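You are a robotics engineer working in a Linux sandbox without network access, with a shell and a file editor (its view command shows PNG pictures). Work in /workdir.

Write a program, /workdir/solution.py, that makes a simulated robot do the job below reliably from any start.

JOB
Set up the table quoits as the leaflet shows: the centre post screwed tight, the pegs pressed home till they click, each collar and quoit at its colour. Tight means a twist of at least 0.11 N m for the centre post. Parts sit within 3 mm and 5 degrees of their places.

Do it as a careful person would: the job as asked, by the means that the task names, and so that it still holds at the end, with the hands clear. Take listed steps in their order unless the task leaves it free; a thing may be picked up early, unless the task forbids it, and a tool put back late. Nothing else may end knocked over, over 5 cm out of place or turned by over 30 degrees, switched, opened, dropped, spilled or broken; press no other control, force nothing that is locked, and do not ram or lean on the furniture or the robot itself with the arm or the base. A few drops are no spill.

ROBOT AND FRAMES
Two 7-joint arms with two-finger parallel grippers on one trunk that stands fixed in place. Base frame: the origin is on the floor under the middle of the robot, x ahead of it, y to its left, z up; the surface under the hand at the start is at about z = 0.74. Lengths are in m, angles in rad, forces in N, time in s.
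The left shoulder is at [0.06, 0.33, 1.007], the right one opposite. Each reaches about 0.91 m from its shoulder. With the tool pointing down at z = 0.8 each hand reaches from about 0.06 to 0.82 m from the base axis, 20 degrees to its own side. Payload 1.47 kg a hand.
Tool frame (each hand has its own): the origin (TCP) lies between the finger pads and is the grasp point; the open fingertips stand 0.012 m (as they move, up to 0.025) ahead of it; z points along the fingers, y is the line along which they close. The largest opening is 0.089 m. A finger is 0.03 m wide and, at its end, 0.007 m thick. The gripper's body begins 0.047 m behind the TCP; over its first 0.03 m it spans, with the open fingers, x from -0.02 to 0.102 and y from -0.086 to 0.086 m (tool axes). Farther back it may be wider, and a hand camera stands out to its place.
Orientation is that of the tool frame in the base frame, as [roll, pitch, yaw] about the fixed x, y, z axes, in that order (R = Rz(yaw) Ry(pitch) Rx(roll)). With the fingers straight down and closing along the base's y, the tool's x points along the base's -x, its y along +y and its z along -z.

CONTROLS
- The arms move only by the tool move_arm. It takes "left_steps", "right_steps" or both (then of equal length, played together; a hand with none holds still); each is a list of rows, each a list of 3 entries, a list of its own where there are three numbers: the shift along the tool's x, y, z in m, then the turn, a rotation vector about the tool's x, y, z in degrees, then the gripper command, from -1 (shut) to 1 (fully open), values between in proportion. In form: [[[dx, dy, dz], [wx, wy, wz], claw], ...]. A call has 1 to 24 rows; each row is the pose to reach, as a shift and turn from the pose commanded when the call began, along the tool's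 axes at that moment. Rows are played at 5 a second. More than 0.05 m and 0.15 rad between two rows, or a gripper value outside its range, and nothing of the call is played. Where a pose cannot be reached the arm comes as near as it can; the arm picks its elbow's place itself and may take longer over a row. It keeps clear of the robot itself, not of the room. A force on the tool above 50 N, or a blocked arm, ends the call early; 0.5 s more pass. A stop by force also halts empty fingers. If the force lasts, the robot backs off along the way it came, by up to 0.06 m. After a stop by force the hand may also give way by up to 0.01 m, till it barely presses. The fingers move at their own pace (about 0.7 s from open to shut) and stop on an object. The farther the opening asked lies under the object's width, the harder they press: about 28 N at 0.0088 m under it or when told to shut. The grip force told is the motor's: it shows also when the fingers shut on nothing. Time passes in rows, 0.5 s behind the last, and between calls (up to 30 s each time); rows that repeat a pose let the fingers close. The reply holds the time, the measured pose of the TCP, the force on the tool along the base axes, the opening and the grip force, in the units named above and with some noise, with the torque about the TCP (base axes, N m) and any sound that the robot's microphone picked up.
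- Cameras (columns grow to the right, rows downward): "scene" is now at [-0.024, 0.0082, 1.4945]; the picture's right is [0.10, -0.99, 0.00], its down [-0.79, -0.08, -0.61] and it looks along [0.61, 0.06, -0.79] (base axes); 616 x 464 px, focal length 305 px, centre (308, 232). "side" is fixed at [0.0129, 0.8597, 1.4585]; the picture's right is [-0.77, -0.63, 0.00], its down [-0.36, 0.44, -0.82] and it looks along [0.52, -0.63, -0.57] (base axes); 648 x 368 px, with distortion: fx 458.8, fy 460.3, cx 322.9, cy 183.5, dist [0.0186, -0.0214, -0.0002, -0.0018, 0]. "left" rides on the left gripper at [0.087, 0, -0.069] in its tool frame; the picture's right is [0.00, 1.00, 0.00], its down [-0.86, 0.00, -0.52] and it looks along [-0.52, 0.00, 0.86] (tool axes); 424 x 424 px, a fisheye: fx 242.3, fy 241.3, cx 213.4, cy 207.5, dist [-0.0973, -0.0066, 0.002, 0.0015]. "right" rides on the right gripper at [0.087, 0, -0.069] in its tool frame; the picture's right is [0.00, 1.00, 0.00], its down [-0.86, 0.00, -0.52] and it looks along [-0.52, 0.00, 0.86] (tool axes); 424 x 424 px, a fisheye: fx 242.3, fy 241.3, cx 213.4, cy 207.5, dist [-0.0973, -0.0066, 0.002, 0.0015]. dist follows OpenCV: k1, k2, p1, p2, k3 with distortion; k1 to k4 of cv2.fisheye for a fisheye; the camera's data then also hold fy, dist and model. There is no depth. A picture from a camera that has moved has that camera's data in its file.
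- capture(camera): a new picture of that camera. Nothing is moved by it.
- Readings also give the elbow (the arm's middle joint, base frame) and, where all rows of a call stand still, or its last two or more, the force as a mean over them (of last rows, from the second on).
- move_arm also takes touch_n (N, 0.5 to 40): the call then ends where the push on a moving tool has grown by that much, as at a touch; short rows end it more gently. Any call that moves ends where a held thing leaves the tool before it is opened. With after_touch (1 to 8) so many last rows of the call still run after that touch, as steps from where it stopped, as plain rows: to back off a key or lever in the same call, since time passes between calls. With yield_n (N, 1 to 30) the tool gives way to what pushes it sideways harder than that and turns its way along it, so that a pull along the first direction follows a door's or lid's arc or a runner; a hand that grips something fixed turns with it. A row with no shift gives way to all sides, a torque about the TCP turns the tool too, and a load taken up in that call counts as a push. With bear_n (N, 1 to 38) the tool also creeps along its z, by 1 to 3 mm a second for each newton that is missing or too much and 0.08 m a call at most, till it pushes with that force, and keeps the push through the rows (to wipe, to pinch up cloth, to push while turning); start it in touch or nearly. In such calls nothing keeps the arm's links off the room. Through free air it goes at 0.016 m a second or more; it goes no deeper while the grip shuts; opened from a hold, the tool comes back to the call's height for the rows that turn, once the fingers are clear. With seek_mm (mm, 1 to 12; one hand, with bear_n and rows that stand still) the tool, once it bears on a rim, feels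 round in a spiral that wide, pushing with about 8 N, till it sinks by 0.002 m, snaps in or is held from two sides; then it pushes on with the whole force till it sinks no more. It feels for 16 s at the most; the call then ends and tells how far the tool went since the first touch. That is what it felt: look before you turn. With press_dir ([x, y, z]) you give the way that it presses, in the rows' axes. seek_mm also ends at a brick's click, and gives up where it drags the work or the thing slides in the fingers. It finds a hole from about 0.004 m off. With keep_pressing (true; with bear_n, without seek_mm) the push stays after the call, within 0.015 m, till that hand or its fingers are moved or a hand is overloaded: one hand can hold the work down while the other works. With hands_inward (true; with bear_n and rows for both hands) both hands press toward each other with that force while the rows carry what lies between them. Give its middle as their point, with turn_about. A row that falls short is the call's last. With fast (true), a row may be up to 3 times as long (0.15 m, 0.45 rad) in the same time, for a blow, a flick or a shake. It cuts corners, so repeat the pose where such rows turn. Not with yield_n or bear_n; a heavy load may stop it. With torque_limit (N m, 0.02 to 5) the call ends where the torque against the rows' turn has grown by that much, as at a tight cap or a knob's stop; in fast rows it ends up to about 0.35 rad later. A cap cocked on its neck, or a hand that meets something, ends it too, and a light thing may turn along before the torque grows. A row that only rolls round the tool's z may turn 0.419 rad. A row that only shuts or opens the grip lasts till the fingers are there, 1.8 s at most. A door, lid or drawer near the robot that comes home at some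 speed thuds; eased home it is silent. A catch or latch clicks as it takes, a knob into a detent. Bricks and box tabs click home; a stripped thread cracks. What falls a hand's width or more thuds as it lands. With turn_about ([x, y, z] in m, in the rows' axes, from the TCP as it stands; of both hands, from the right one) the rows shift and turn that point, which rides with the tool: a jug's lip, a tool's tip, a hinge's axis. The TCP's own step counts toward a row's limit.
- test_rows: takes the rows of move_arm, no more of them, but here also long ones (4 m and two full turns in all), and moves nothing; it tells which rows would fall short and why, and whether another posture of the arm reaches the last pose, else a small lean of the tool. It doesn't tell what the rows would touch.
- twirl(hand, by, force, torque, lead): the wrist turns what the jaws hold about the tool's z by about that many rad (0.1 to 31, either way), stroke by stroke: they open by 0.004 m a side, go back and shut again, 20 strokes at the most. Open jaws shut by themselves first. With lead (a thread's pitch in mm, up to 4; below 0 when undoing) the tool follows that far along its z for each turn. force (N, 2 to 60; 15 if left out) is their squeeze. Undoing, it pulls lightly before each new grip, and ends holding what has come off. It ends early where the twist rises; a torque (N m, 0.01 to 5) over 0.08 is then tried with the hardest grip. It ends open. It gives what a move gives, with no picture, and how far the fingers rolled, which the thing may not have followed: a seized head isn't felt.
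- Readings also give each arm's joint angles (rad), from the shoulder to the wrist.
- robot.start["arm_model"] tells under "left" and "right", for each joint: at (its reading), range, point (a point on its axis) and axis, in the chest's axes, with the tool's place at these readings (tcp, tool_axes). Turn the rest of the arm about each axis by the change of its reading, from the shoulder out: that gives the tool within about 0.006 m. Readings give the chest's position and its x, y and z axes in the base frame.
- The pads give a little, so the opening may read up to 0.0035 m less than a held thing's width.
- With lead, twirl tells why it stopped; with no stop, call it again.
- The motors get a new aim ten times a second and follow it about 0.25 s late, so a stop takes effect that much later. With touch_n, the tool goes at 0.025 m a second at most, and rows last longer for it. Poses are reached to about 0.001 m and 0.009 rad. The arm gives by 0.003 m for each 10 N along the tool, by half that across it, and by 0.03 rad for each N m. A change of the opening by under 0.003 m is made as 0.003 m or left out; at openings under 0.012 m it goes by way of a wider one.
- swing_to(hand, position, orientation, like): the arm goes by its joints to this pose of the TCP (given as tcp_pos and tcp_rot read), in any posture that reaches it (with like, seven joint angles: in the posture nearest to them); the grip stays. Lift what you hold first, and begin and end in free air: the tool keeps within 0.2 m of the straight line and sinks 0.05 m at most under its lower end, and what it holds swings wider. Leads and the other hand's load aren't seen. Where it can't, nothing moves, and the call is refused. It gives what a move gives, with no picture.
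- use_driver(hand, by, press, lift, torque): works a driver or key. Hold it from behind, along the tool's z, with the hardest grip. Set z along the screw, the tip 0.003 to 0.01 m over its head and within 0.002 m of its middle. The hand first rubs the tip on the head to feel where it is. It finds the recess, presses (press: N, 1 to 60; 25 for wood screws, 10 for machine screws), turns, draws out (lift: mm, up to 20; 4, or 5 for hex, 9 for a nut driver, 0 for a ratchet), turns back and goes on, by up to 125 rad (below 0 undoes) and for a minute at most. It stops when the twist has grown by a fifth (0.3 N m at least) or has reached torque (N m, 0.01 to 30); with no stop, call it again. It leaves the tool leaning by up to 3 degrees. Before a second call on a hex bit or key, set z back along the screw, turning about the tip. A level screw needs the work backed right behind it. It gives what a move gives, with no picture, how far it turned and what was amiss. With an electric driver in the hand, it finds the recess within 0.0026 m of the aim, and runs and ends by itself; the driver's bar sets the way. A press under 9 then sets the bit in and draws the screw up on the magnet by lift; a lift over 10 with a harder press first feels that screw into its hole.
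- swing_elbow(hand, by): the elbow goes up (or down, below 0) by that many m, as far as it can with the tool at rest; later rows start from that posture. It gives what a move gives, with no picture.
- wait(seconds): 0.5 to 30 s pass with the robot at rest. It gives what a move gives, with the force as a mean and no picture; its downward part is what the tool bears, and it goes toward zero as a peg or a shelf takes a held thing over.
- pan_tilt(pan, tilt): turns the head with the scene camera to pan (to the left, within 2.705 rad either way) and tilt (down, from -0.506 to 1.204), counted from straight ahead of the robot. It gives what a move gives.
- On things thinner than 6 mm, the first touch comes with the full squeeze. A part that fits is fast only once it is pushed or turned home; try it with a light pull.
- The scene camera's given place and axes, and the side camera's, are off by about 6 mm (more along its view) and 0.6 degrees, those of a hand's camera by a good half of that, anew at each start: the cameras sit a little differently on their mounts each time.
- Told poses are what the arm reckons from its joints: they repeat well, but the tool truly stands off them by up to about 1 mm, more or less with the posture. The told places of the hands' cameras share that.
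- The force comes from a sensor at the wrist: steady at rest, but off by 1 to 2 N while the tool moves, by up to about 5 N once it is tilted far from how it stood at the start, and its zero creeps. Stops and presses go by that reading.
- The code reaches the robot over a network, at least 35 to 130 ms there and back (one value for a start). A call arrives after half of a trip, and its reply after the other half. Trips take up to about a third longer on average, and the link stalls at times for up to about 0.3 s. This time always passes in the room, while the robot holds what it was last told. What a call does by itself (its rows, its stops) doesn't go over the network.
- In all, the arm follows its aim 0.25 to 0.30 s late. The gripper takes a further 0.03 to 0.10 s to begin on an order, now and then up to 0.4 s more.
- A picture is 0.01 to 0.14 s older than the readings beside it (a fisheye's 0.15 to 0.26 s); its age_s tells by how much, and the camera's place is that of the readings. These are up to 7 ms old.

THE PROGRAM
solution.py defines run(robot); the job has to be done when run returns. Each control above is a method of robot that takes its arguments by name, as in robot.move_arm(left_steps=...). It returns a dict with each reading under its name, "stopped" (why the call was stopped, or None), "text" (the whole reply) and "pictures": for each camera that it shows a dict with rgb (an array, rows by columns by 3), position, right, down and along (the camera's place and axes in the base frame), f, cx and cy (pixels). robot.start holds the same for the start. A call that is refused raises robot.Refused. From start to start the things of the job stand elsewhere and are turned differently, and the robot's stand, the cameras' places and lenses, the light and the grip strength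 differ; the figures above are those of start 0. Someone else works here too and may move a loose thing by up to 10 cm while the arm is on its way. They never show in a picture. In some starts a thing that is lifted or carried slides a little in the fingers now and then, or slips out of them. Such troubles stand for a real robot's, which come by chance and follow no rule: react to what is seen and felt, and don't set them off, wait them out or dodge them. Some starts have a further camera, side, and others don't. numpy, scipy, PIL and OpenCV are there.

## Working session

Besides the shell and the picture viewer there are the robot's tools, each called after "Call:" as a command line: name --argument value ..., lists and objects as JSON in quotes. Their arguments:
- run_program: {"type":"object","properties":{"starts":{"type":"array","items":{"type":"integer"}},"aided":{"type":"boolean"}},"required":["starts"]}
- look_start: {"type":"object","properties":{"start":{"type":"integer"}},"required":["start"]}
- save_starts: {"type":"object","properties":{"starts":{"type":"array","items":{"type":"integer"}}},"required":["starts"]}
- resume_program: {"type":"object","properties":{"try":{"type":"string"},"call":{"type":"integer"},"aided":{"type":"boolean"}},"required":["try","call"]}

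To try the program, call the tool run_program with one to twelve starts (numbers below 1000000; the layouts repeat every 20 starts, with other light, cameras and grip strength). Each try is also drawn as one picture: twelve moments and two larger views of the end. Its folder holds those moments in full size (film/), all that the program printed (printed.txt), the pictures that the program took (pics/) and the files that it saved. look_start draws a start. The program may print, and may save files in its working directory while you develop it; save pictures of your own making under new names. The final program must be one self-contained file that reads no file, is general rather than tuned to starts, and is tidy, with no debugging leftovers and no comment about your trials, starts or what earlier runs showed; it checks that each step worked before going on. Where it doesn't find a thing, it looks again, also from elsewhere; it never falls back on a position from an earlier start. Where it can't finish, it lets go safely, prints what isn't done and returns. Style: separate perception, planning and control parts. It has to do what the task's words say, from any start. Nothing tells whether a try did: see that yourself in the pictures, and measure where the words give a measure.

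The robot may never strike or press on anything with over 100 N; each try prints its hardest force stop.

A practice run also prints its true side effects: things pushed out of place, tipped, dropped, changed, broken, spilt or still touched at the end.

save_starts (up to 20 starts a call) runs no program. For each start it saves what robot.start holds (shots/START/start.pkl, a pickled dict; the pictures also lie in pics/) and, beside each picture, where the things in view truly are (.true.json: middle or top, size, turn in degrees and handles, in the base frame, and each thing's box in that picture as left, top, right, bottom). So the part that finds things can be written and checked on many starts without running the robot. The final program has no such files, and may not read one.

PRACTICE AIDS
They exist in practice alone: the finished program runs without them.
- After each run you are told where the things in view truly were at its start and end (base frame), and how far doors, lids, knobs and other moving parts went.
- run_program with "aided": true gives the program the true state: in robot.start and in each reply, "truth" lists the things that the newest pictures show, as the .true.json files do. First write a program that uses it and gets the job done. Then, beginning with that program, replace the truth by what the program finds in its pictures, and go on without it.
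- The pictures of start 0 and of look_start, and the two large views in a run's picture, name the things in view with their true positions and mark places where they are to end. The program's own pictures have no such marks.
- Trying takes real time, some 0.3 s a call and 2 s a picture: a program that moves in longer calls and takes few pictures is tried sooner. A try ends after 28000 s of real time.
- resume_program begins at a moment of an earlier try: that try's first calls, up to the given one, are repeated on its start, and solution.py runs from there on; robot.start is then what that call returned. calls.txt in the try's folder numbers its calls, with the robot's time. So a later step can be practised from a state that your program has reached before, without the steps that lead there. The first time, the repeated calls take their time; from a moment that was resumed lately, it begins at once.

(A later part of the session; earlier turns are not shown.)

```bash
cd /workdir; wc -l src/*; cat src/00_head.py src/10_shapes.py
```

```text
  141 src/00_head.py
  175 src/10_shapes.py
  324 src/20_vision.py
  253 src/30_scene.py
  283 src/40_plan.py
  210 src/50_control.py
  234 src/55_skills.py
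  250 src/60_job.py
 1870 total
"""Set up the table quoits: cross, centre post, pegs, collars, quoits.

The file has four parts: perception (pictures to poses), planning (poses to
grips and routes), control (grips and routes to robot calls) and the job.
Poses are 4 x 4 matrices in the base frame; units are m, rad and N.
"""
import collections
import itertools

import cv2
import numpy as np
from scipy.spatial.transform import Rotation

# ----------------------------------------------------------------------------
# The kit, the leaflet and the robot
# ----------------------------------------------------------------------------

TABLE = 0.74
TRAY = TABLE + 0.008
RACK = TRAY + 0.015
DECK = TABLE + 0.02                # top face of the cross
STUD_TOP = DECK + 0.014
TENON = 0.012
HOLE_PITCH = 0.09
TIGHT = 0.11

# The leaflet's view from above, in the frame of the cross: x to green, y to red.
SEATS = {"blue": (0.0, -HOLE_PITCH), "green": (HOLE_PITCH, 0.0), "yellow": (-HOLE_PITCH, 0.0),
         "red": (0.0, HOLE_PITCH), "white": (0.0, 0.0)}

HANDS = ("left", "right")
SHOULDER = {"left": np.array([0.06, 0.33, 1.007]), "right": np.array([0.06, -0.33, 1.007])}
FULL_OPENING = 0.0888
CAMERA_AT = np.array([0.087, 0.0, -0.069])
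CAMERA_ALONG = np.array([-0.517, 0.0, 0.856])
CAMERA_TILT = 0.543                # at this tilt of the tool its camera looks straight down
UP = np.array([0.0, 0.0, 1.0])


class Setback(Exception):
    """A step did not work; the text says what was seen or felt."""


def frame(position=(0, 0, 0), turn=(0, 0, 0)):
    pose = np.eye(4)
    pose[:3, :3] = Rotation.from_rotvec(turn).as_matrix()
    pose[:3, 3] = position
    return pose


def shifted(pose, by):
    return frame(by) @ pose


def apply(pose, points):
    return np.asarray(points) @ pose[:3, :3].T + pose[:3, 3]


def inverse(pose):
    return np.linalg.inv(pose)


def unit(vectors):
    return vectors / (np.linalg.norm(vectors, axis=-1, keepdims=True) + 1e-12)


def wrap(angle):
    return (angle + np.pi) % (2 * np.pi) - np.pi


def ramp(value, zero, one):
    return np.clip((value - zero) / (one - zero), 0, 1)


def yaw_of(pose):
    return np.arctan2(pose[1, 0], pose[0, 0])


def lean_of(pose):
    return np.arccos(np.clip(pose[2, 2], -1, 1))


def turn_between(a, b):
    """The shortest rotation vector that takes the direction a to b."""
    axis = np.cross(a, b)
    return unit(axis) * np.arctan2(np.linalg.norm(axis), np.dot(a, b))


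def distance(a, b):
    return np.linalg.norm(a[:3, 3] - b[:3, 3])


def circle(radius, z=0.0, count=24):
    angle = np.linspace(0, 2 * np.pi, count, endpoint=False)
    return np.column_stack([radius * np.cos(angle), radius * np.sin(angle), np.full(count, z)])


def grid(*axes):
    return np.array(list(itertools.product(*axes)), float)


def balls(centres, radius):
    return np.column_stack([centres, np.full(len(centres), radius)])


def carried(pose, spheres):
    return np.column_stack([apply(pose, spheres[:, :3]), spheres[:, 3]])


NO_SPHERES = np.zeros((0, 4))
ON_SIDE = frame(turn=(0, -np.pi / 2, 0))       # a round part that has fallen over, with its foot toward +x


def is_on_side(pose):
    return lean_of(pose) > 1.0


def fingertip(opening):
    """How far the fingertips stand ahead of the TCP; they swing on 55 mm links."""
    return np.sqrt(0.055 ** 2 - (opening / 2 - 0.0095) ** 2) - 0.0303


def hand_boxes(opening):
    """The hand as boxes (lowest corner, highest corner) in the tool frame; the camera is last."""
    half, tip = opening / 2, fingertip(opening)
    finger = [(0.015, half, half + 0.007, tip - 0.011, tip),
              (0.015, half, half + 0.013, tip - 0.040, tip - 0.010),
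              (0.018, half, half + 0.022, tip - 0.056, tip - 0.036),
              (0.016, min(half, 0.014), half + 0.015, -0.05, min(tip - 0.045, -0.03)),
              (0.008, half + 0.01, half + 0.035, tip - 0.066, tip - 0.044),
              (0.008, half + 0.02, min(half + 0.05, 0.086), tip - 0.095, tip - 0.058)]
    boxes = [[(-x, min(side * y0, side * y1), z0), (x, max(side * y0, side * y1), z1)]
             for x, y0, y1, z0, z1 in finger for side in (1, -1)]
    boxes += [[(-0.024, -0.05, -0.10), (0.033, 0.05, -0.047)],
              [(-0.038, -0.05, -0.19), (0.038, 0.05, -0.10)],
              [(-0.056, -0.018, -0.124), (-0.024, 0.018, -0.081)],
              [(-0.07, -0.06, -0.30), (0.05, 0.06, -0.17)],
              [(0.036, -0.008, -0.13), (0.09, 0.008, -0.088)],
              [(0.078, -0.015, -0.102), (0.113, 0.015, -0.066)]]
    return np.array(boxes)


# ----------------------------------------------------------------------------
# Perception: the shapes of the parts
# ----------------------------------------------------------------------------
# A shape gives the edges that an eye at some place sees of it, as a list of
# (colour on the inner side, points, tangents, outward directions); spheres that
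# fill it; and a stencil of (colour, weight, points) to find it by from above.

def outline(vertices, eye, spacing):
    """Points, tangents and outward directions on the outline of a convex solid."""
    axis = unit(np.clip(eye, vertices.min(0), vertices.max(0)) - eye)
    across = unit(np.cross(axis, (0.31, 0.57, 0.76)))
    rays = vertices - eye
    flat = rays @ np.column_stack([across, np.cross(axis, across)]) / np.maximum(rays @ axis, 1e-6)[:, None]
    corners = vertices[cv2.convexHull(flat.astype(np.float32), returnPoints=False).ravel()]
    sides = np.roll(corners, -1, axis=0) - corners
    ends = np.cumsum(np.linalg.norm(sides, axis=1))
    along = np.arange(spacing / 2, ends[-1], spacing)
    which = np.searchsorted(ends, along)
    tangents = unit(sides[which])
    points = corners[which] + sides[which] - tangents * (ends[which] - along)[:, None]
    return points, tangents, points - vertices.mean(0)


def rim(colour, radius, centre, outward, count):
    spokes = circle(1.0, count=count)
    return colour, centre + radius * spokes, np.cross(UP, spokes), outward * spokes


def chosen(colour, edge, keep):
    return (colour, *(values[keep] for values in edge))


def turned_edges(shape, pose, eye):
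    return [(colour, apply(pose, points), tangents @ pose[:3, :3].T, outward @ pose[:3, :3].T)
            for colour, points, tangents, outward in shape.edges(apply(inverse(pose), eye))]


class Bar:
    """A cross bar about its middle, with the first colour at its +x end."""
    half = np.array([0.128, 0.018, 0.01])
    paint_from = 0.106
    width = 0.036
    height = 0.02
    yaws = np.radians(np.arange(0, 360, 4))

    def __init__(self, front, back, holes):
        self.ends = ((front, 1), (back, -1))
        self.holes = holes
        self.spheres = balls(grid(np.linspace(-0.124, 0.124, 36), np.linspace(-0.014, 0.014, 5), [0.006]), 0.004)
        along = np.r_[-0.1:-0.025:0.008, 0.028:0.101:0.008]
        self.stencil = [("wood", 0.5, grid(along, (-0.012, 0, 0.012))),
                        ("wood", -0.4, grid(along, (-0.032, 0.032)))]
        self.stencil += [(colour, 0.25, grid(side * np.array([0.111, 0.117, 0.123]), (-0.012, 0, 0.012)))
                         for colour, side in self.ends]

    def edges(self, eye):
        edge = outline(grid(*zip(-self.half, self.half)), eye, 0.003)
        x = edge[0][:, 0]
        found = [chosen("wood", edge, (abs(x) > 0.026) & (abs(x) < self.paint_from - 0.004))]
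        for colour, side in self.ends:
            found.append(chosen(colour, edge, side * x > self.paint_from + 0.003))
            line = grid([side * self.paint_from], np.linspace(-0.014, 0.014, 8), [self.half[2]])
            found.append((colour, line, np.tile((0, 1.0, 0), (8, 1)), np.tile((-side, 0, 0.0), (8, 1))))
        return found + [rim("light", radius, (x, 0, self.half[2]), -1, 16) for x, radius in self.holes]


class Cross:
    """Both bars joined, in the frame of the upper one."""
    height = Bar.height
    yaws = Bar.yaws
    lower_in_upper = frame(turn=(0, 0, -np.pi / 2))

    def __init__(self, lower, upper):
        self.bars = [(lower, self.lower_in_upper)] + ([(upper, np.eye(4))] if upper else [])
        self.spheres = np.vstack([carried(pose, bar.spheres) for bar, pose in self.bars])
        self.stencil = [(colour, weight / len(self.bars), points @ pose[:2, :2].T)
                        for bar, pose in self.bars for colour, weight, points in bar.stencil]

    def edges(self, eye):
        return [edge for bar, pose in self.bars for edge in turned_edges(bar, pose, eye)]


class Stick:
    """A peg or the post about its middle, with its tapered end at +z."""
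    colour = "round wood"

    def __init__(self, radius, height, taper, tenon):
        self.width, self.height, self.tenon = 2 * radius, height, tenon
        top, foot = height / 2, -height / 2
        self.shaft = np.vstack([circle(radius, foot + tenon), circle(radius, top - taper),
                                circle(radius - 0.001, top - 0.43 * taper), circle(radius - 0.0033, top)])
        self.tip = np.vstack([circle(0.0038, foot), circle(0.0048, foot + 0.0015), circle(0.0048, foot + tenon)])
        self.spheres = balls(grid([0], [0], np.linspace(foot + radius, top - radius, 12)), radius)

    def edges(self, eye):
        shaft = outline(self.shaft, eye, 0.0015)
        if not self.tenon:
            return [(self.colour, *shaft)]
        shoulder = self.tenon - self.height / 2
        tip = outline(self.tip, eye, 0.001)
        to_shoulder = (shoulder - eye[2]) / (tip[0][:, 2:] - eye[2] + 1e-9)
        clear = np.linalg.norm((eye + to_shoulder * (tip[0] - eye))[:, :2], axis=1) > self.width / 2 + 0.001
        return [chosen(self.colour, shaft, shaft[0][:, 2] > shoulder + 0.001),
                chosen(self.colour, tip, clear & (tip[0][:, 2] < shoulder - 0.001))]


class Collar:
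    width = 0.0285
    height = 0.013
    yaws = (0.0,)

    def __init__(self, colour):
        self.colour = colour
        self.bore = 0.0095 if colour == "white" else 0.0076
        outer, top = self.width / 2, self.height / 2
        self.body = np.vstack([circle(radius, side * z, 36) for side in (1, -1)
                               for radius, z in ((outer, top - 0.0015), (outer - 0.0012, top))])
        self.spheres = balls(np.vstack([circle(0.0105, z, 12) for z in (-0.0025, 0.0025)]), 0.004)
        self.stencil = [(colour, 1.0, circle(0.0115)[:, :2]), (colour, -1.0, circle(0.023)[:, :2])]

    def edges(self, eye):
        top = np.array([0, 0, np.sign(eye[2]) * (self.height / 2 - 0.0005)])
        bore = rim("light", self.bore, top, -1, 24)
        if self.colour == "white":
            return [rim("white", self.width / 2 - 0.0002, top, 1, 48), bore]
        return [(self.colour, *outline(self.body, eye, 0.002)), bore]


class Quoit:
    radius = 0.024
    rope = 0.0053
    width = 2 * (radius + rope)
    height = 0.011
    yaws = (0.0,)

    def __init__(self, colour):
        self.colour = colour
        self.spheres = balls(circle(self.radius, count=24), self.height / 2)
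        self.stencil = [(colour, 1.0, circle(self.radius, count=48)[:, :2]),
                        (colour, -0.5, circle(0.012)[:, :2]), (colour, -0.5, circle(0.037, count=48)[:, :2])]

    def edges(self, eye):
        core = circle(self.radius, count=60)
        tangents = unit(np.cross(UP, core))
        sideways = unit(np.cross(tangents, core - eye))
        return [(self.colour, core + side * self.rope * sideways, tangents, side * sideways) for side in (1, -1)]


class Fallen:
    """A stick or a collar on its side, in a level frame whose x points to its foot."""
    yaws = np.radians(np.arange(0, 180, 6))

    def __init__(self, upright):
        self.upright = upright
        self.width = self.height = upright.width
        self.spheres = carried(ON_SIDE, upright.spheres)
        along = np.linspace(-0.38, 0.38, 13) * upright.height
        back = grid(along, np.array([-0.25, 0, 0.25]) * self.width)
        flanks = np.array([-1, 1]) * self.width / 2
        ends = np.array([-1, 1]) * (upright.height / 2 + 0.007)
        # Wood on wood shows only as a bright ridge between two shadows.
        self.stencil = [(upright.colour, 0.5, back), (upright.colour, -0.3, grid(along, 1.7 * flanks)),
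                        (upright.colour, -0.2, grid(ends, [0])), ("light", 1.0, back), ("light", -1.0, grid(along, 1.2 * flanks))]

    def edges(self, eye):
        return turned_edges(self.upright, ON_SIDE, eye)


PEG_HOLES = [(HOLE_PITCH, 0.005), (-HOLE_PITCH, 0.005)]
LOWER_BAR = Bar("blue", "red", PEG_HOLES)
UPPER_BAR = Bar("green", "yellow", PEG_HOLES + [(0.0, 0.0036)])
POST = Stick(0.009, 0.084, 0.009, 0.0)
PEG = Stick(0.007, 0.074, 0.005, TENON)
```

```bash
cd /workdir; cat src/20_vision.py
```

```text
# ----------------------------------------------------------------------------
# Perception: pictures, edge fitting and search
# ----------------------------------------------------------------------------

TABLE_COLOUR = np.array([0.85, 1.0, 0.88], np.float32)
# colour: (middle hue, hue range with full score, with no score, saturation with no score, with full score)
HUES = {"wood": (30, 11, 16, 0.16, 0.32), "round wood": (40, 20, 38, 0.12, 0.24), "table": (135, 45, 70, 0.05, 0.1),
        "yellow": (48, 15, 20, 0.3, 0.5), "red": (-8, 17, 26, 0.25, 0.45),
        "green": (138, 28, 45, 0.24, 0.42), "blue": (222, 20, 35, 0.25, 0.45)}
PAINTS = ("yellow", "red", "green", "blue")


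class Camera:
    """What is learnt about a hand camera: how it sits on its mount, and its colour cast."""

    def __init__(self):
        self.mount = np.eye(4)
        self.table_colour = None

    def balance(self, rgb):
        """The picture scaled so that the table top has its standard colour."""
        pixels = cv2.blur(rgb, (5, 5))[20:290:3, 60:364:3].reshape(-1, 3)
        pixels = pixels[pixels.mean(1) > 35]
        chroma = pixels / pixels.sum(1, keepdims=True)
        if self.table_colour is None:
            greenness = np.where(np.ptp(chroma, axis=1) < 0.11, chroma[:, 1], 0)
            low, high = np.percentile(greenness, (78, 95))
            self.table_colour = np.median(pixels[(greenness >= low) & (greenness <= high)], axis=0)
        for _ in range(3):
            near = np.linalg.norm((chroma - self.table_colour / self.table_colour.sum()) * (1, 2, 1), axis=1) < 0.025
            if near.mean() > 0.05:
                self.table_colour = np.median(pixels[near], axis=0)
        return rgb * (TABLE_COLOUR / self.table_colour)


class View:
    """A picture of a hand camera, with the hand's pose and opening at the time."""

    def __init__(self, picture, camera, tool, opening):
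        self.camera, self.tool, self.opening = camera, tool, opening
        self.told = frame(picture["position"])
        axes = np.column_stack([picture["right"], picture["down"], picture["along"]])
        self.told[:3, :3] = Rotation.from_matrix(axes).as_matrix()
        self.focal = np.array([picture["f"], picture.get("fy", picture["f"])])
        self.centre = np.array([picture["cx"], picture["cy"]])
        self.distortion = np.r_[np.asarray(picture["dist"])[::-1], 1.0]
        self.rgb = camera.balance(np.asarray(picture["rgb"], np.float32))
        self.hsv = cv2.cvtColor(cv2.GaussianBlur(self.rgb, (0, 0), 0.7), cv2.COLOR_RGB2HSV)
        self.scores = {}

    @property
    def pose(self):
        return self.told @ self.camera.mount

    def project(self, points, pose=None):
        local = apply(inverse(self.pose if pose is None else pose), points)
        radius = np.linalg.norm(local[..., :2], axis=-1, keepdims=True) + 1e-12
        angle = np.minimum(np.arctan2(radius, local[..., 2:]), 1.5)
        return self.centre + self.focal * local[..., :2] / radius * angle * np.polyval(self.distortion, angle ** 2)

    def sees(self, points, spheres=NO_SPHERES):
        """Which points are in the picture and hidden neither by the hand nor by the spheres."""
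        pixels = self.project(points)
        seen = (np.linalg.norm(pixels - self.centre, axis=1) < 222) & (abs(pixels - 212) < 205).all(1)
        eye = self.pose[:3, 3]
        origin = apply(inverse(self.tool), eye)
        rays = (points - eye) @ self.tool[:3, :3] + 1e-12
        for low, high in hand_boxes(self.opening)[:13]:
            a, b = (low - 0.0012 - origin) / rays, (high + 0.0012 - origin) / rays
            enter, leave = np.minimum(a, b).max(1), np.maximum(a, b).min(1)
            seen &= ~((enter < leave) & (enter < 1) & (leave > 0))
        if len(spheres):
            centres = spheres[:, :3] - eye
            along = unit(points - eye) @ centres.T
            hit = (centres ** 2).sum(1) - along ** 2 < (spheres[:, 3] + 0.001) ** 2
            seen &= ~(hit & (along > 0) & (along < np.linalg.norm(points - eye, axis=1)[:, None] - 0.002)).any(1)
        return seen

    def score(self, colour):
        """How much each pixel is of that colour, from 0 to about 1."""
        if colour not in self.scores:
            self.scores[colour] = self._score(colour).astype(np.float32)
        return self.scores[colour]

    def _score(self, colour):
        hue, saturation, value = np.moveaxis(self.hsv, 2, 0)
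        if colour == "light":
            return np.log(value + 0.05)
        if colour == "grey":
            return ramp(saturation, 0.3, 0.18) * (1 - self.score("table"))
        if colour == "white":
            return self.score("grey") * ramp(value, 0.75, 1.1)
        if colour == "white edge":
            return self.score("grey") * np.clip(np.log(value / 0.35 + 1e-6), 0, 1.5)
        middle, full, none, pale, vivid = HUES[colour]
        score = ramp(abs((hue - middle + 180) % 360 - 180), none, full) * ramp(saturation, pale, vivid)
        if colour == "table":
            score = score * ramp(saturation, 0.42, 0.3)
        elif colour == "yellow":
            # In shade yellow takes on the hue of wood, but grows more vivid.
            score = score * ramp(hue + 40 * saturation, 61, 66)
        elif "wood" in colour:
            score = score * (1 - self.score("yellow") * ramp(saturation, 0.5, 0.62))
        return score * (ramp(value, 0.2, 0.35) if colour == "blue" else ramp(value, 0.08, 0.16))


def sample(image, pixels):
    pixels = pixels.astype(np.float32)
    return cv2.remap(image, pixels[..., 0], pixels[..., 1], cv2.INTER_LINEAR)


class Edges:
    """Where one view shows a shape's edges, sought within reach pixels of where they are expected."""

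    def __init__(self, view, shape, pose, reach, spheres):
        self.view = view
        groups = shape.edges(apply(inverse(pose), view.pose[:3, 3]))
        colours = np.concatenate([[group[0]] * len(group[1]) for group in groups])
        points, tangents, outward = (np.vstack([group[i] for group in groups]) for i in (1, 2, 3))
        seen = view.sees(apply(pose, points), spheres)
        self.expected = int(seen.sum())
        colours, points, tangents, outward = colours[seen], points[seen], tangents[seen], outward[seen]
        pixels = view.project(apply(pose, points))
        normals = unit(view.project(apply(pose, points + 1e-4 * tangents)) - pixels) @ np.array([[0, 1], [-1, 0]])
        away = view.project(apply(pose, points + 1e-4 * unit(outward))) - pixels
        normals *= np.sign((away * normals).sum(1, keepdims=True))
        offsets, found = self._search(colours, pixels, normals, reach) if self.expected else (np.zeros(0), seen[seen])
        self.points, self.normals = points[found], normals[found]
        self.targets = (pixels + offsets[:, None] * normals)[found]

    def _search(self, colours, pixels, normals, reach):
        steps = np.arange(-reach - 4, reach + 4.01, 0.5)
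        lines = pixels[:, None] + steps[:, None] * normals[:, None]
        profile = np.zeros(lines.shape[:2], np.float32)
        for colour in set(colours):
            profile[colours == colour] = sample(self.view.score("white edge" if colour == "white" else colour), lines[colours == colour])
        fall = cv2.filter2D(profile, -1, np.array([[1, 1, 1, 1, 0.5, 0, -0.5, -1, -1, -1, -1]]) / 4.5)
        rgb = sample(self.view.rgb, lines)
        # Gloss hides the colour of round wood, so there any sharp change counts too.
        change = cv2.filter2D(np.log(rgb + 0.1), -1, np.array([[1, 1, 1, 0, -1, -1, -1]]) / 3)
        change = np.minimum(np.linalg.norm(change, axis=2), 0.4) * (colours == "round wood")[:, None]
        strength = (0.7 * fall + 1.5 * change) * (abs(steps) <= reach)
        best = np.clip(np.argmax(strength * (1 - 0.3 * (steps / reach) ** 2), axis=1), 8, len(steps) - 9)
        rows = np.arange(len(best))
        window = rgb[rows[:, None], best[:, None] + np.arange(-5, 6)]
        # The edge of a painted part is where its colour ends, however dark its side is.
        window = window / (window.sum(2, keepdims=True) + 0.15) ** (0.7 * np.isin(colours, PAINTS))[:, None, None]
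        contrast = window[:, :2].mean(1) - window[:, -2:].mean(1)
        slope = np.maximum(((window[:, :-2] - window[:, 2:]) * contrast[:, None]).sum(2), 0) ** 3 + 1e-15
        return steps[best] + slope @ np.arange(-2, 2.01, 0.5) / slope.sum(1), strength[rows, best] > 0.21

    def errors(self, pose, camera=None):
        return ((self.view.project(apply(pose, self.points), camera) - self.targets) * self.normals).sum(1)


def solve(errors, start, spread, scale):
    """Robust least squares of pixel errors; each unknown is held to zero within its spread."""
    x, spread = np.array(start, float), np.asarray(spread, float)
    for _ in range(4):
        now = errors(x)
        jacobian = np.column_stack([(errors(x + step) - now) / 1e-6 for step in 1e-6 * np.eye(len(x))]) * spread
        weights = 1 / (1 + (now / scale) ** 2) ** 2
        normal = (jacobian.T * weights) @ jacobian + np.eye(len(x))
        x -= spread * np.linalg.solve(normal, (jacobian.T * weights) @ now + x / spread)
    return x


class Fit:
    """The pose near a guess at which a shape's edges match the views.

    spread tells how far the guess may be off along and about its own axes.
    A seventh unknown takes up the blur that makes a thing look fatter or thinner.
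    match is the share of the edge points in sight that the views confirm.
    """

    def __init__(self, shape, guess, views, spread, spheres=NO_SPHERES, reach=8):
        x = np.zeros(7)
        spread = np.r_[np.maximum(spread, 1e-6), 0.2]

        def pose(x):
            return guess @ frame(x[:3], x[3:6])

        def errors(x):
            return np.concatenate([e.errors(pose(x)) for e in edges]) + x[6]

        for width in (reach, 0.7 * reach, 0.45 * reach, 2.5, 2):
            width = max(2, round(width))
            edges = [Edges(view, shape, pose(x), width, spheres) for view in views]
            x = solve(errors, x, spread, 0.6 * width)
        self.pose, self.views = pose(x), views
        self.confirmed = int((abs(errors(x)) < 1.3).sum())
        self.expected = sum(e.expected for e in edges)
        self.match = self.confirmed / max(self.expected, 25)


def colour_share(ring, pose, views, spheres):
    """How much of the top of a ring at some pose has its colour in the views."""
    colour, _, points = ring.stencil[0]
    points = apply(pose, np.column_stack([points, np.full(len(points), ring.height / 2 - 0.002)]))
    scores = [sample(view.score("grey" if colour == "white" else colour), view.project(points)[None])[0, view.sees(points, spheres)]
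              for view in views]
    return sum(score.sum() for score in scores) / max(sum(len(score) for score in scores), 1)


def flat(shift, turn=0.0, height=0.0, lean=0.0):
    """The spread of a guess for a thing that lies or stands."""
    return np.array([shift, shift, height, lean, lean, turn])


def calibrate(views, shape, guess):
    """Find how a camera sits on its mount from views of one level thing; gives the thing's pose and the match."""
    camera = views[0].camera
    start = camera.mount
    spread = np.r_[[0.003] * 3, [0.007] * 3, 0.02, 0.02, 0.1, [0.0003] * 3 * len(views)]

    def pose(x):
        return guess @ frame((x[6], x[7], 0), (0, 0, x[8]))

    def errors(x):
        mount = start @ frame(x[:3], x[3:6])
        return np.concatenate([e.errors(pose(x), shifted(e.view.told @ mount, slip))
                               for e, slip in zip(edges, x[9:].reshape(-1, 3))])

    x = np.zeros(len(spread))
    own = [Fit(shape, guess, [view], flat(0.01, 0.05, 0.004, 0.01), reach=14).pose for view in views]
    for reach, scale in ((3, 30.0), (3, 3.0), (3, 1.0)):
        edges = [Edges(view, shape, near, reach, NO_SPHERES) for view, near in zip(views, own)]
        x = solve(errors, x, spread, scale)
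    match = (abs(errors(x)) < 1.2).sum() / max(sum(e.expected for e in edges), 1)
    return start @ frame(x[:3], x[3:6]), pose(x), match


class Plan:
    """The table as the views show it from straight above."""
    cell = 0.0025
    corner = np.array([0.30, -0.80])
    size = (280, 680)

    def __init__(self, views):
        self.views = views
        self.cells = np.stack(np.indices(self.size), axis=-1) * self.cell + self.corner
        self.lookups = {}
        self.bare = self.score("table", TABLE) > 0.5
        top = self.filled(np.vstack(self.patches(self.bare, 0.03, bridge=0.02) or [self.cells.reshape(-1, 2)]))
        grey = (self.score("grey", TRAY) > 0.5) & top
        # The leaflet stands up, so in the table's plane it seems to reach far back.
        self.leaflet = next((patch for patch in self.patches(grey, 0.012) if patch[:, 0].max() > 0.95), None)
        self.field = top if self.leaflet is None else top & ~self.filled(self.leaflet, 0.003)
        self.trays = self.patches(grey & self.field, 0.02, bridge=0.06)

    def _lookup(self, z):
        if z not in self.lookups:
            points = np.dstack([self.cells, np.full(self.size, z)])
            coarse = points[::2, ::2]
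            self.lookups[z] = []
            for view in self.views:
                rays = coarse.reshape(-1, 3) - view.pose[:3, 3]
                weight = view.sees(coarse.reshape(-1, 3)) * (unit(rays)[:, 2] < -0.5) / (rays ** 2).sum(1) ** 2
                weight = weight.reshape(coarse.shape[:2]).repeat(2, 0).repeat(2, 1).astype(np.float32)
                self.lookups[z].append((view.project(points), weight))
        return self.lookups[z]

    def layers(self, colour, z):
        """For each view: the colour's score at that height, and how well the view shows each cell."""
        return [(sample(view.score(colour), pixels), weight) for view, (pixels, weight) in zip(self.views, self._lookup(z))]

    def score(self, colour, z):
        layers = self.layers(colour, z)
        return sum(score * weight for score, weight in layers) / (sum(weight for _, weight in layers) + 1e-6)

    def filled(self, points, margin=0.0):
        """The cells within a margin of the convex hull of some points."""
        cells = np.round((points - self.corner) / self.cell).astype(np.int32)[:, ::-1]
        mask = cv2.fillConvexPoly(np.zeros(self.size, np.uint8), cv2.convexHull(cells.copy()), 1)
        return cv2.distanceTransform(1 - mask, cv2.DIST_L2, 3) * self.cell <= margin

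    def peaks(self, score, least, count, apart):
        score = score * self.field
        for _ in range(count):
            cell = np.unravel_index(np.argmax(score), score.shape)
            if score[cell] < least:
                return
            yield cell
            score[np.linalg.norm(self.cells - self.cells[cell], axis=-1) < apart] = -1

    def lying(self, shape, count=4, floor=TRAY, before=None):
        """Likely poses of a thing that lies flat, the best first; what an earlier plan shows too counts less."""
        z = floor + 0.009
        colours = {colour for colour, _, _ in shape.stencil}
        scores = {colour: self.score(colour, z) - (0.7 * before.score(colour, z) if before else 0) for colour in colours}
        radius = int(max(np.linalg.norm(points, axis=1).max() for _, _, points in shape.stencil) / self.cell) + 2
        best, best_yaw = np.full(self.size, -1.0), np.zeros(self.size)
        for yaw in shape.yaws:
            kernels = {colour: np.zeros((2 * radius + 1,) * 2, np.float32) for colour in scores}
            for colour, weight, points in shape.stencil:
                cells = np.round(points @ frame(turn=yaw * UP)[:2, :2].T / self.cell).astype(int) + radius
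                np.add.at(kernels[colour], tuple(cells.T), weight / len(points))
            total = sum(cv2.filter2D(scores[colour], -1, kernels[colour], borderType=cv2.BORDER_CONSTANT) for colour in scores)
            best_yaw[total > best] = yaw
            best = np.maximum(best, total)
        best = cv2.GaussianBlur(best, (0, 0), 0.8)
        return [frame((*self.cells[cell], floor + shape.height / 2 - 0.002), best_yaw[cell] * UP)
                for cell in self.peaks(best, 0.2, count, 0.025)]

    def standing(self, count=10):
        """Likely places of upright sticks: wood at every height in every view, and none round the tip."""
        layers = [layer for z in (RACK + 0.02, RACK + 0.04, RACK + 0.056) for layer in self.layers("round wood", z)]
        seen = sum((weight > 0).astype(np.float32) for _, weight in layers)
        doubt = sum((1 - score) * (weight > 0) for score, weight in layers) / np.maximum(seen, 1)
        ring = cv2.circle(np.zeros((13, 13), np.float32), (6, 6), 6, 1)
        free = np.max([cv2.filter2D((1 - score) * (weight > 0), -1, ring / ring.sum()) * score
                       for score, weight in layers[-len(self.views):]], axis=0)
        likely = cv2.GaussianBlur(np.exp(-8 * doubt) * free ** 2 * (seen >= 6), (0, 0), 1.0)
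        return [self.cells[cell] for cell in self.peaks(likely, 0.05, count, 0.022)]

    def patches(self, mask, least_area, bridge=0.0):
        """The cells of each large patch of a mask, as points, with gaps up to bridge closed."""
        mask = cv2.morphologyEx(mask.astype(np.uint8), cv2.MORPH_OPEN, np.ones((5, 5), np.uint8))
        mask = cv2.morphologyEx(mask, cv2.MORPH_CLOSE, np.ones((int(bridge / self.cell) | 1,) * 2, np.uint8))
        count, labels, stats, _ = cv2.connectedComponentsWithStats(mask)
        order = sorted(range(1, count), key=lambda i: -stats[i, cv2.CC_STAT_AREA])
        return [self.cells[labels == i] for i in order if stats[i, cv2.CC_STAT_AREA] * self.cell ** 2 > least_area]
```

```bash
cd /workdir; cat src/30_scene.py
```

```text
# ----------------------------------------------------------------------------
# Perception: what is where
# ----------------------------------------------------------------------------

class Part:
    """A part of the kit, with its seat in the frame of the cross and the part that must be there before it."""

    def __init__(self, name, shape, seat=None, base=None):
        self.name, self.shape, self.seat, self.base = name, shape, seat, base
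        self.pose = None
        self.held = False
        self.seated = False
        self.fast = False          # screwed tight or pressed home
        self.placings = 0
        self.views = []            # the views that show it where it now is
        self.missed = []           # the hand's poses at grasps that failed

    @property
    def spheres(self):
        return carried(self.pose, self.shape.spheres)


def on_deck(colour, shape, sunk=0.0):
    return frame((*SEATS[colour], Bar.height / 2 + shape.height / 2 - sunk))


class Scene:
    def __init__(self):
        self.cross = Part("lower bar", Cross(LOWER_BAR, None))
        self.upper = Part("upper bar", UPPER_BAR, np.eye(4))
        self.post = Part("centre post", POST, on_deck("white", POST), self.upper)
        self.pegs = [Part("peg for " + colour, PEG, on_deck(colour, PEG, TENON), self.post) for colour in list(SEATS)[:4]]
        self.collars = [Part(colour + " collar", Collar(colour), on_deck(colour, Collar), stick)
                        for colour, stick in zip(SEATS, [*self.pegs, self.post])]
        self.quoits = [Part(colour + " quoit", Quoit(colour), on_deck(colour, Quoit), collar)
                       for colour, collar in zip(SEATS, self.collars)]
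        self.parts = [self.upper, self.post, *self.pegs, *self.collars, *self.quoits]
        self.leaflet = NO_SPHERES
        self.rack = NO_SPHERES
        self.trays = np.zeros(Plan.size, bool)
        self.bare = np.zeros(Plan.size, bool)

    def loose(self, parts=None):
        return [part for part in parts or self.parts if not part.seated and not part.held]

    def target(self, part):
        return self.cross.pose @ part.seat

    def spheres(self, *left_out):
        """Everything known that stands on the table or is held, but for the parts named."""
        parts = [part for part in [self.cross, *self.parts] if part.pose is not None and part not in left_out]
        return np.vstack([self.leaflet, self.rack] + [part.spheres for part in parts])

    def hiding(self, *left_out):
        """The spheres that may hide a thing from a camera above the table."""
        return self.spheres(*left_out)[len(self.leaflet):]

    @staticmethod
    def _at(raster, points):
        cells = np.round((np.asarray(points)[:, :2] - Plan.corner) / Plan.cell).astype(int)
        return raster[tuple(np.clip(cells, 0, np.array(Plan.size) - 1).T)]

    def floor(self, points):
        return np.where(self._at(self.trays, points), TRAY, TABLE)

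    def is_bare(self, points):
        return self._at(self.bare, points).all()

    def move_cross(self, pose):
        self.cross.pose = shifted(pose, (DECK - Bar.height / 2 - pose[2, 3]) * UP)
        for part in self.parts:
            if part.seated:
                part.pose = self.target(part)

    def book(self, part, seated):
        """Note that a part is at its seat, or that it is not."""
        if seated or part.seated:
            part.pose, part.views = self.target(part) if seated else None, []
        part.seated = seated
        self.cross.shape = Cross(LOWER_BAR, UPPER_BAR if self.upper.seated else None)

    def read_surroundings(self, plan):
        """Map the trays, the bare table top and the leaflet."""
        self.bare = plan.bare
        self.trays = np.zeros(Plan.size, bool)
        for patch in plan.trays:
            self.trays |= plan.filled(cv2.boxPoints(cv2.minAreaRect(patch.astype(np.float32))), 0.009)
        if plan.leaflet is not None:
            hull = cv2.convexHull(plan.leaflet.astype(np.float32))[:, 0]
            corners = np.column_stack([hull, np.full(len(hull), TABLE)])
            # Its foot is the line of support, facing the robot, along which the outline runs longest.
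            feet = []
            for yaw in np.radians(np.arange(-35, 36)):
                local = apply(frame(turn=-yaw * UP), corners)
                front = local[local[:, 0] < local[:, 0].min() + 0.012]
                feet.append((np.ptp(front[:, 1]) - 5 * np.ptp(front[:, 0]), yaw, front))
            _, yaw, front = max(feet, key=lambda foot: foot[0])
            sheet = grid([0], front[:, 1].mean() + np.arange(-0.23, 0.24, 0.02), np.arange(0, 0.3, 0.02))
            sheet[:, 0] = 0.3 * sheet[:, 2] + front[:, 0].min() + 0.012
            self.leaflet = balls(apply(frame(TABLE * UP, yaw * UP), sheet), 0.012)

    def track_cross(self, views, reach=8):
        """Update the cross from views that show it about where it was."""
        spheres = self.hiding(self.cross, *[self.upper] * self.upper.seated)
        fit = Fit(self.cross.shape, self.cross.pose, views, flat(0.01, 0.05, 0.0003), spheres, reach)
        if fit.match < 0.5 or fit.confirmed < 40:
            return False
        self.move_cross(fit.pose)
        return True

    def find_cross(self, plan):
        known = self.cross.pose
        for guess in plan.lying(self.cross.shape):
            self.move_cross(guess)
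            if self.track_cross(nearest_views(plan.views, guess, 1), reach=10):
                return True
        self.cross.pose = known
        if known is not None:
            self.move_cross(known)
        return False

    def check_seat(self, part, views, slack=0.0):
        """Book a part as at its seat or not, if the views tell. One that lies just beside it keeps its pose."""
        ring = isinstance(part.shape, (Collar, Quoit))
        if isinstance(part.shape, Stick):
            spread, aside, above = flat(0.002, 0, 0.005, 0.05), 0.0045, TENON
        elif isinstance(part.shape, Bar):
            spread, aside, above = flat(0.003, 0.02, 0.003, 0.04), 0.003, 0.003
        else:
            # A quoit has play round its collar; it is laid again while there is hope of doing better.
            limit = min(0.003, 0.0017 + 0.0004 * part.placings) if isinstance(part.shape, Quoit) else 0.003
            spread, aside, above = flat(0.004), limit, 0.003
        target, spheres = self.target(part), self.hiding(part, self.cross, self.upper)
        fit = Fit(part.shape, target, views, spread, spheres, 7)
        off = (fit.pose - target)[:3, 3]
        if fit.expected < 25:
            return
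        if fit.match > 0.5 or ring and fit.match > 0.3 and colour_share(part.shape, fit.pose, views, spheres) > 0.85:
            self.book(part, bool(np.hypot(*off[:2]) < aside + slack and abs(off[2]) < above + slack and lean_of(fit.pose) < 0.14))
            if isinstance(part.shape, Quoit) and not part.seated:
                part.pose, part.views = fit.pose, views
        elif not ring or colour_share(part.shape, target, views, spheres) < 0.6:
            self.book(part, False)

    def review(self, views, slack=0.0):
        """Check which parts are at their seats. What has been made fast or built upon stays there."""
        for part in self.parts:
            settled = part.fast or any(other.seated for other in self.parts if other.base is part)
            if not part.held and not settled and (part.base is None or part.base.seated):
                self.check_seat(part, nearest_views(views, self.target(part), 3), slack)

    def _fit_lying(self, shape, guess, views, spheres, reach):
        long = isinstance(shape, (Bar, Fallen))
        spread = np.array([0.01, 0.01, 0.005, 0.15, 0.04, 0.05]) if isinstance(shape, Bar) else \
            np.array([0.008, 0.008, 0.005, 0, 0.1, 0.2]) if long else flat(0.008, 0, 0.005, 0.15)
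        fit = Fit(shape, guess, views, spread, spheres, reach)
        if lean_of(fit.pose) > 0.2 and lean_of(guess) > 0.1:
            return fit
        # Most things lie level; clear of a tray's edge it takes strong evidence to think otherwise.
        floors = self.floor(carried(fit.pose, shape.spheres))
        underside = fit.pose[2, 3] - shape.height / 2
        even = np.ptp(floors) == 0 and underside < TRAY + 0.007
        height = floors[0] if even else min((TABLE, TRAY, DECK, RACK), key=lambda floor: abs(floor - underside))
        level = frame((*fit.pose[:2, 3], height + shape.height / 2), yaw_of(fit.pose) * UP)
        lying = Fit(shape, level, views, flat(0.008, spread[5]), spheres, 4)
        return lying if lying.match > fit.match - (0.15 if even else 0.04) else fit

    def fit_loose(self, part, guess, views, reach=8):
        """Fit a loose part; None where the views do not bear it out."""
        spheres = self.hiding(part)
        if is_on_side(guess):
            fit = self._fit_lying(Fallen(part.shape), guess @ inverse(ON_SIDE), views, spheres, reach)
            fit.pose = fit.pose @ ON_SIDE
        elif isinstance(part.shape, Stick):
            fit = Fit(part.shape, guess, views, flat(0.008, 0, 0.0005, 0.004), spheres, reach)
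        else:
            fit = self._fit_lying(part.shape, guess, views, spheres, reach)
        plausible = TABLE < fit.pose[2, 3] < DECK + 0.04 and abs(lean_of(fit.pose) - lean_of(guess)) < 0.8
        return fit if plausible and fit.match >= (0.5 if isinstance(part.shape, (Bar, Stick)) else 0.6) else None

    def best_fit(self, part, guesses, views, enough):
        """The best fit from some guesses, or the first whose match is good enough."""
        best = None
        for guess in guesses:
            fit = self.fit_loose(part, guess, nearest_views(views, guess, 4 if isinstance(part.shape, Stick) else 2), 9)
            if fit and (best is None or fit.match > best.match):
                best = fit
                if best.match > enough:
                    break
        return best

    def track(self, part, view):
        """Update a loose part from a new view; False where it is no longer about where it was."""
        alone = self.fit_loose(part, part.pose, [view])
        if alone is None:
            return False
        joint = self.fit_loose(part, alone.pose, nearest_views(part.views, part.pose, 2) + [view], reach=4)
        agreed = joint and distance(joint.pose, alone.pose) < 0.004 and joint.match > 0.8 * alone.match
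        part.pose, part.views = (joint.pose, joint.views) if agreed else (alone.pose, alone.views)
        return True

    def find_lying(self, part, plan):
        fit = None if isinstance(part.shape, Stick) else self.best_fit(part, plan.lying(part.shape), plan.views, 0.7)
        if isinstance(part.shape, (Stick, Collar)) and (fit is None or fit.match < 0.7):
            guesses = [guess @ frame(turn=yaw * UP) @ ON_SIDE for guess in plan.lying(Fallen(part.shape), 6) for yaw in (0, np.pi)]
            fallen = self.best_fit(part, guesses, plan.views, 1.0)
            if fallen and fallen.match > (fit.match if fit else 0.62):
                fit = fallen
        if fit:
            part.pose, part.views = fit.pose, fit.views

    def find_standing(self, plan):
        """Find the sticks that stand off the cross; the nearest peg gets the first seat."""
        wanted = self.loose([self.post, *self.pegs])
        seats = np.array([self.target(part)[:2, 3] for part in (self.post, *self.pegs)])
        found = []
        for place in plan.standing():
            if np.linalg.norm(seats - place, axis=1).min() > 0.03:
                for shape, part in {part.shape: part for part in wanted}.items():
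                    guess = frame((*place, (RACK - TENON if shape is PEG else TRAY) + shape.height / 2))
                    fit = self.best_fit(part, [guess] + [shifted(guess, by) for by in circle(0.005, count=4)], plan.views, 0.75)
                    if fit and fit.match > 0.6:
                        found.append((shape, fit))
        kept = []
        for shape, fit in sorted(found, key=lambda entry: -entry[1].match):
            room = sum(part.shape is shape for part in wanted) - sum(kind is shape for kind, _ in kept)
            if room and all(distance(fit.pose, other.pose) > 0.02 for _, other in kept):
                kept.append((shape, fit))
        for shape, fit in sorted(kept, key=lambda entry: distance(entry[1].pose, self.cross.pose)):
            part = next(part for part in wanted if part.shape is shape and part.pose is None)
            part.pose, part.views = fit.pose, fit.views
        row = np.array([fit.pose[:3, 3] for shape, fit in kept if shape is PEG])
        if len(row) == len(self.pegs):
            along = np.linalg.svd(row - row.mean(0))[2][0]
            rack = frame((*row.mean(0)[:2], RACK - 0.004), np.arctan2(along[1], along[0]) * UP)
            self.rack = carried(rack, balls(grid(np.linspace(-0.096, 0.096, 28), np.linspace(-0.011, 0.011, 4), [0]), 0.004))

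    def find_parts(self, plan):
        """Forget where the loose parts were, and find them anew."""
        for part in self.loose():
            part.pose, part.views = None, []
        if self.loose([self.post, *self.pegs]):
            self.find_standing(plan)
        for part in self.loose():
            if part.pose is None:
                self.find_lying(part, plan)


def nearest_views(views, pose, count):
    """The views that show a place best."""
    points = pose[:3, 3] + circle(0.02, count=8)
    return sorted(views, key=lambda view: distance(view.pose, pose) / (view.sees(points).mean() + 0.01))[:count]
```

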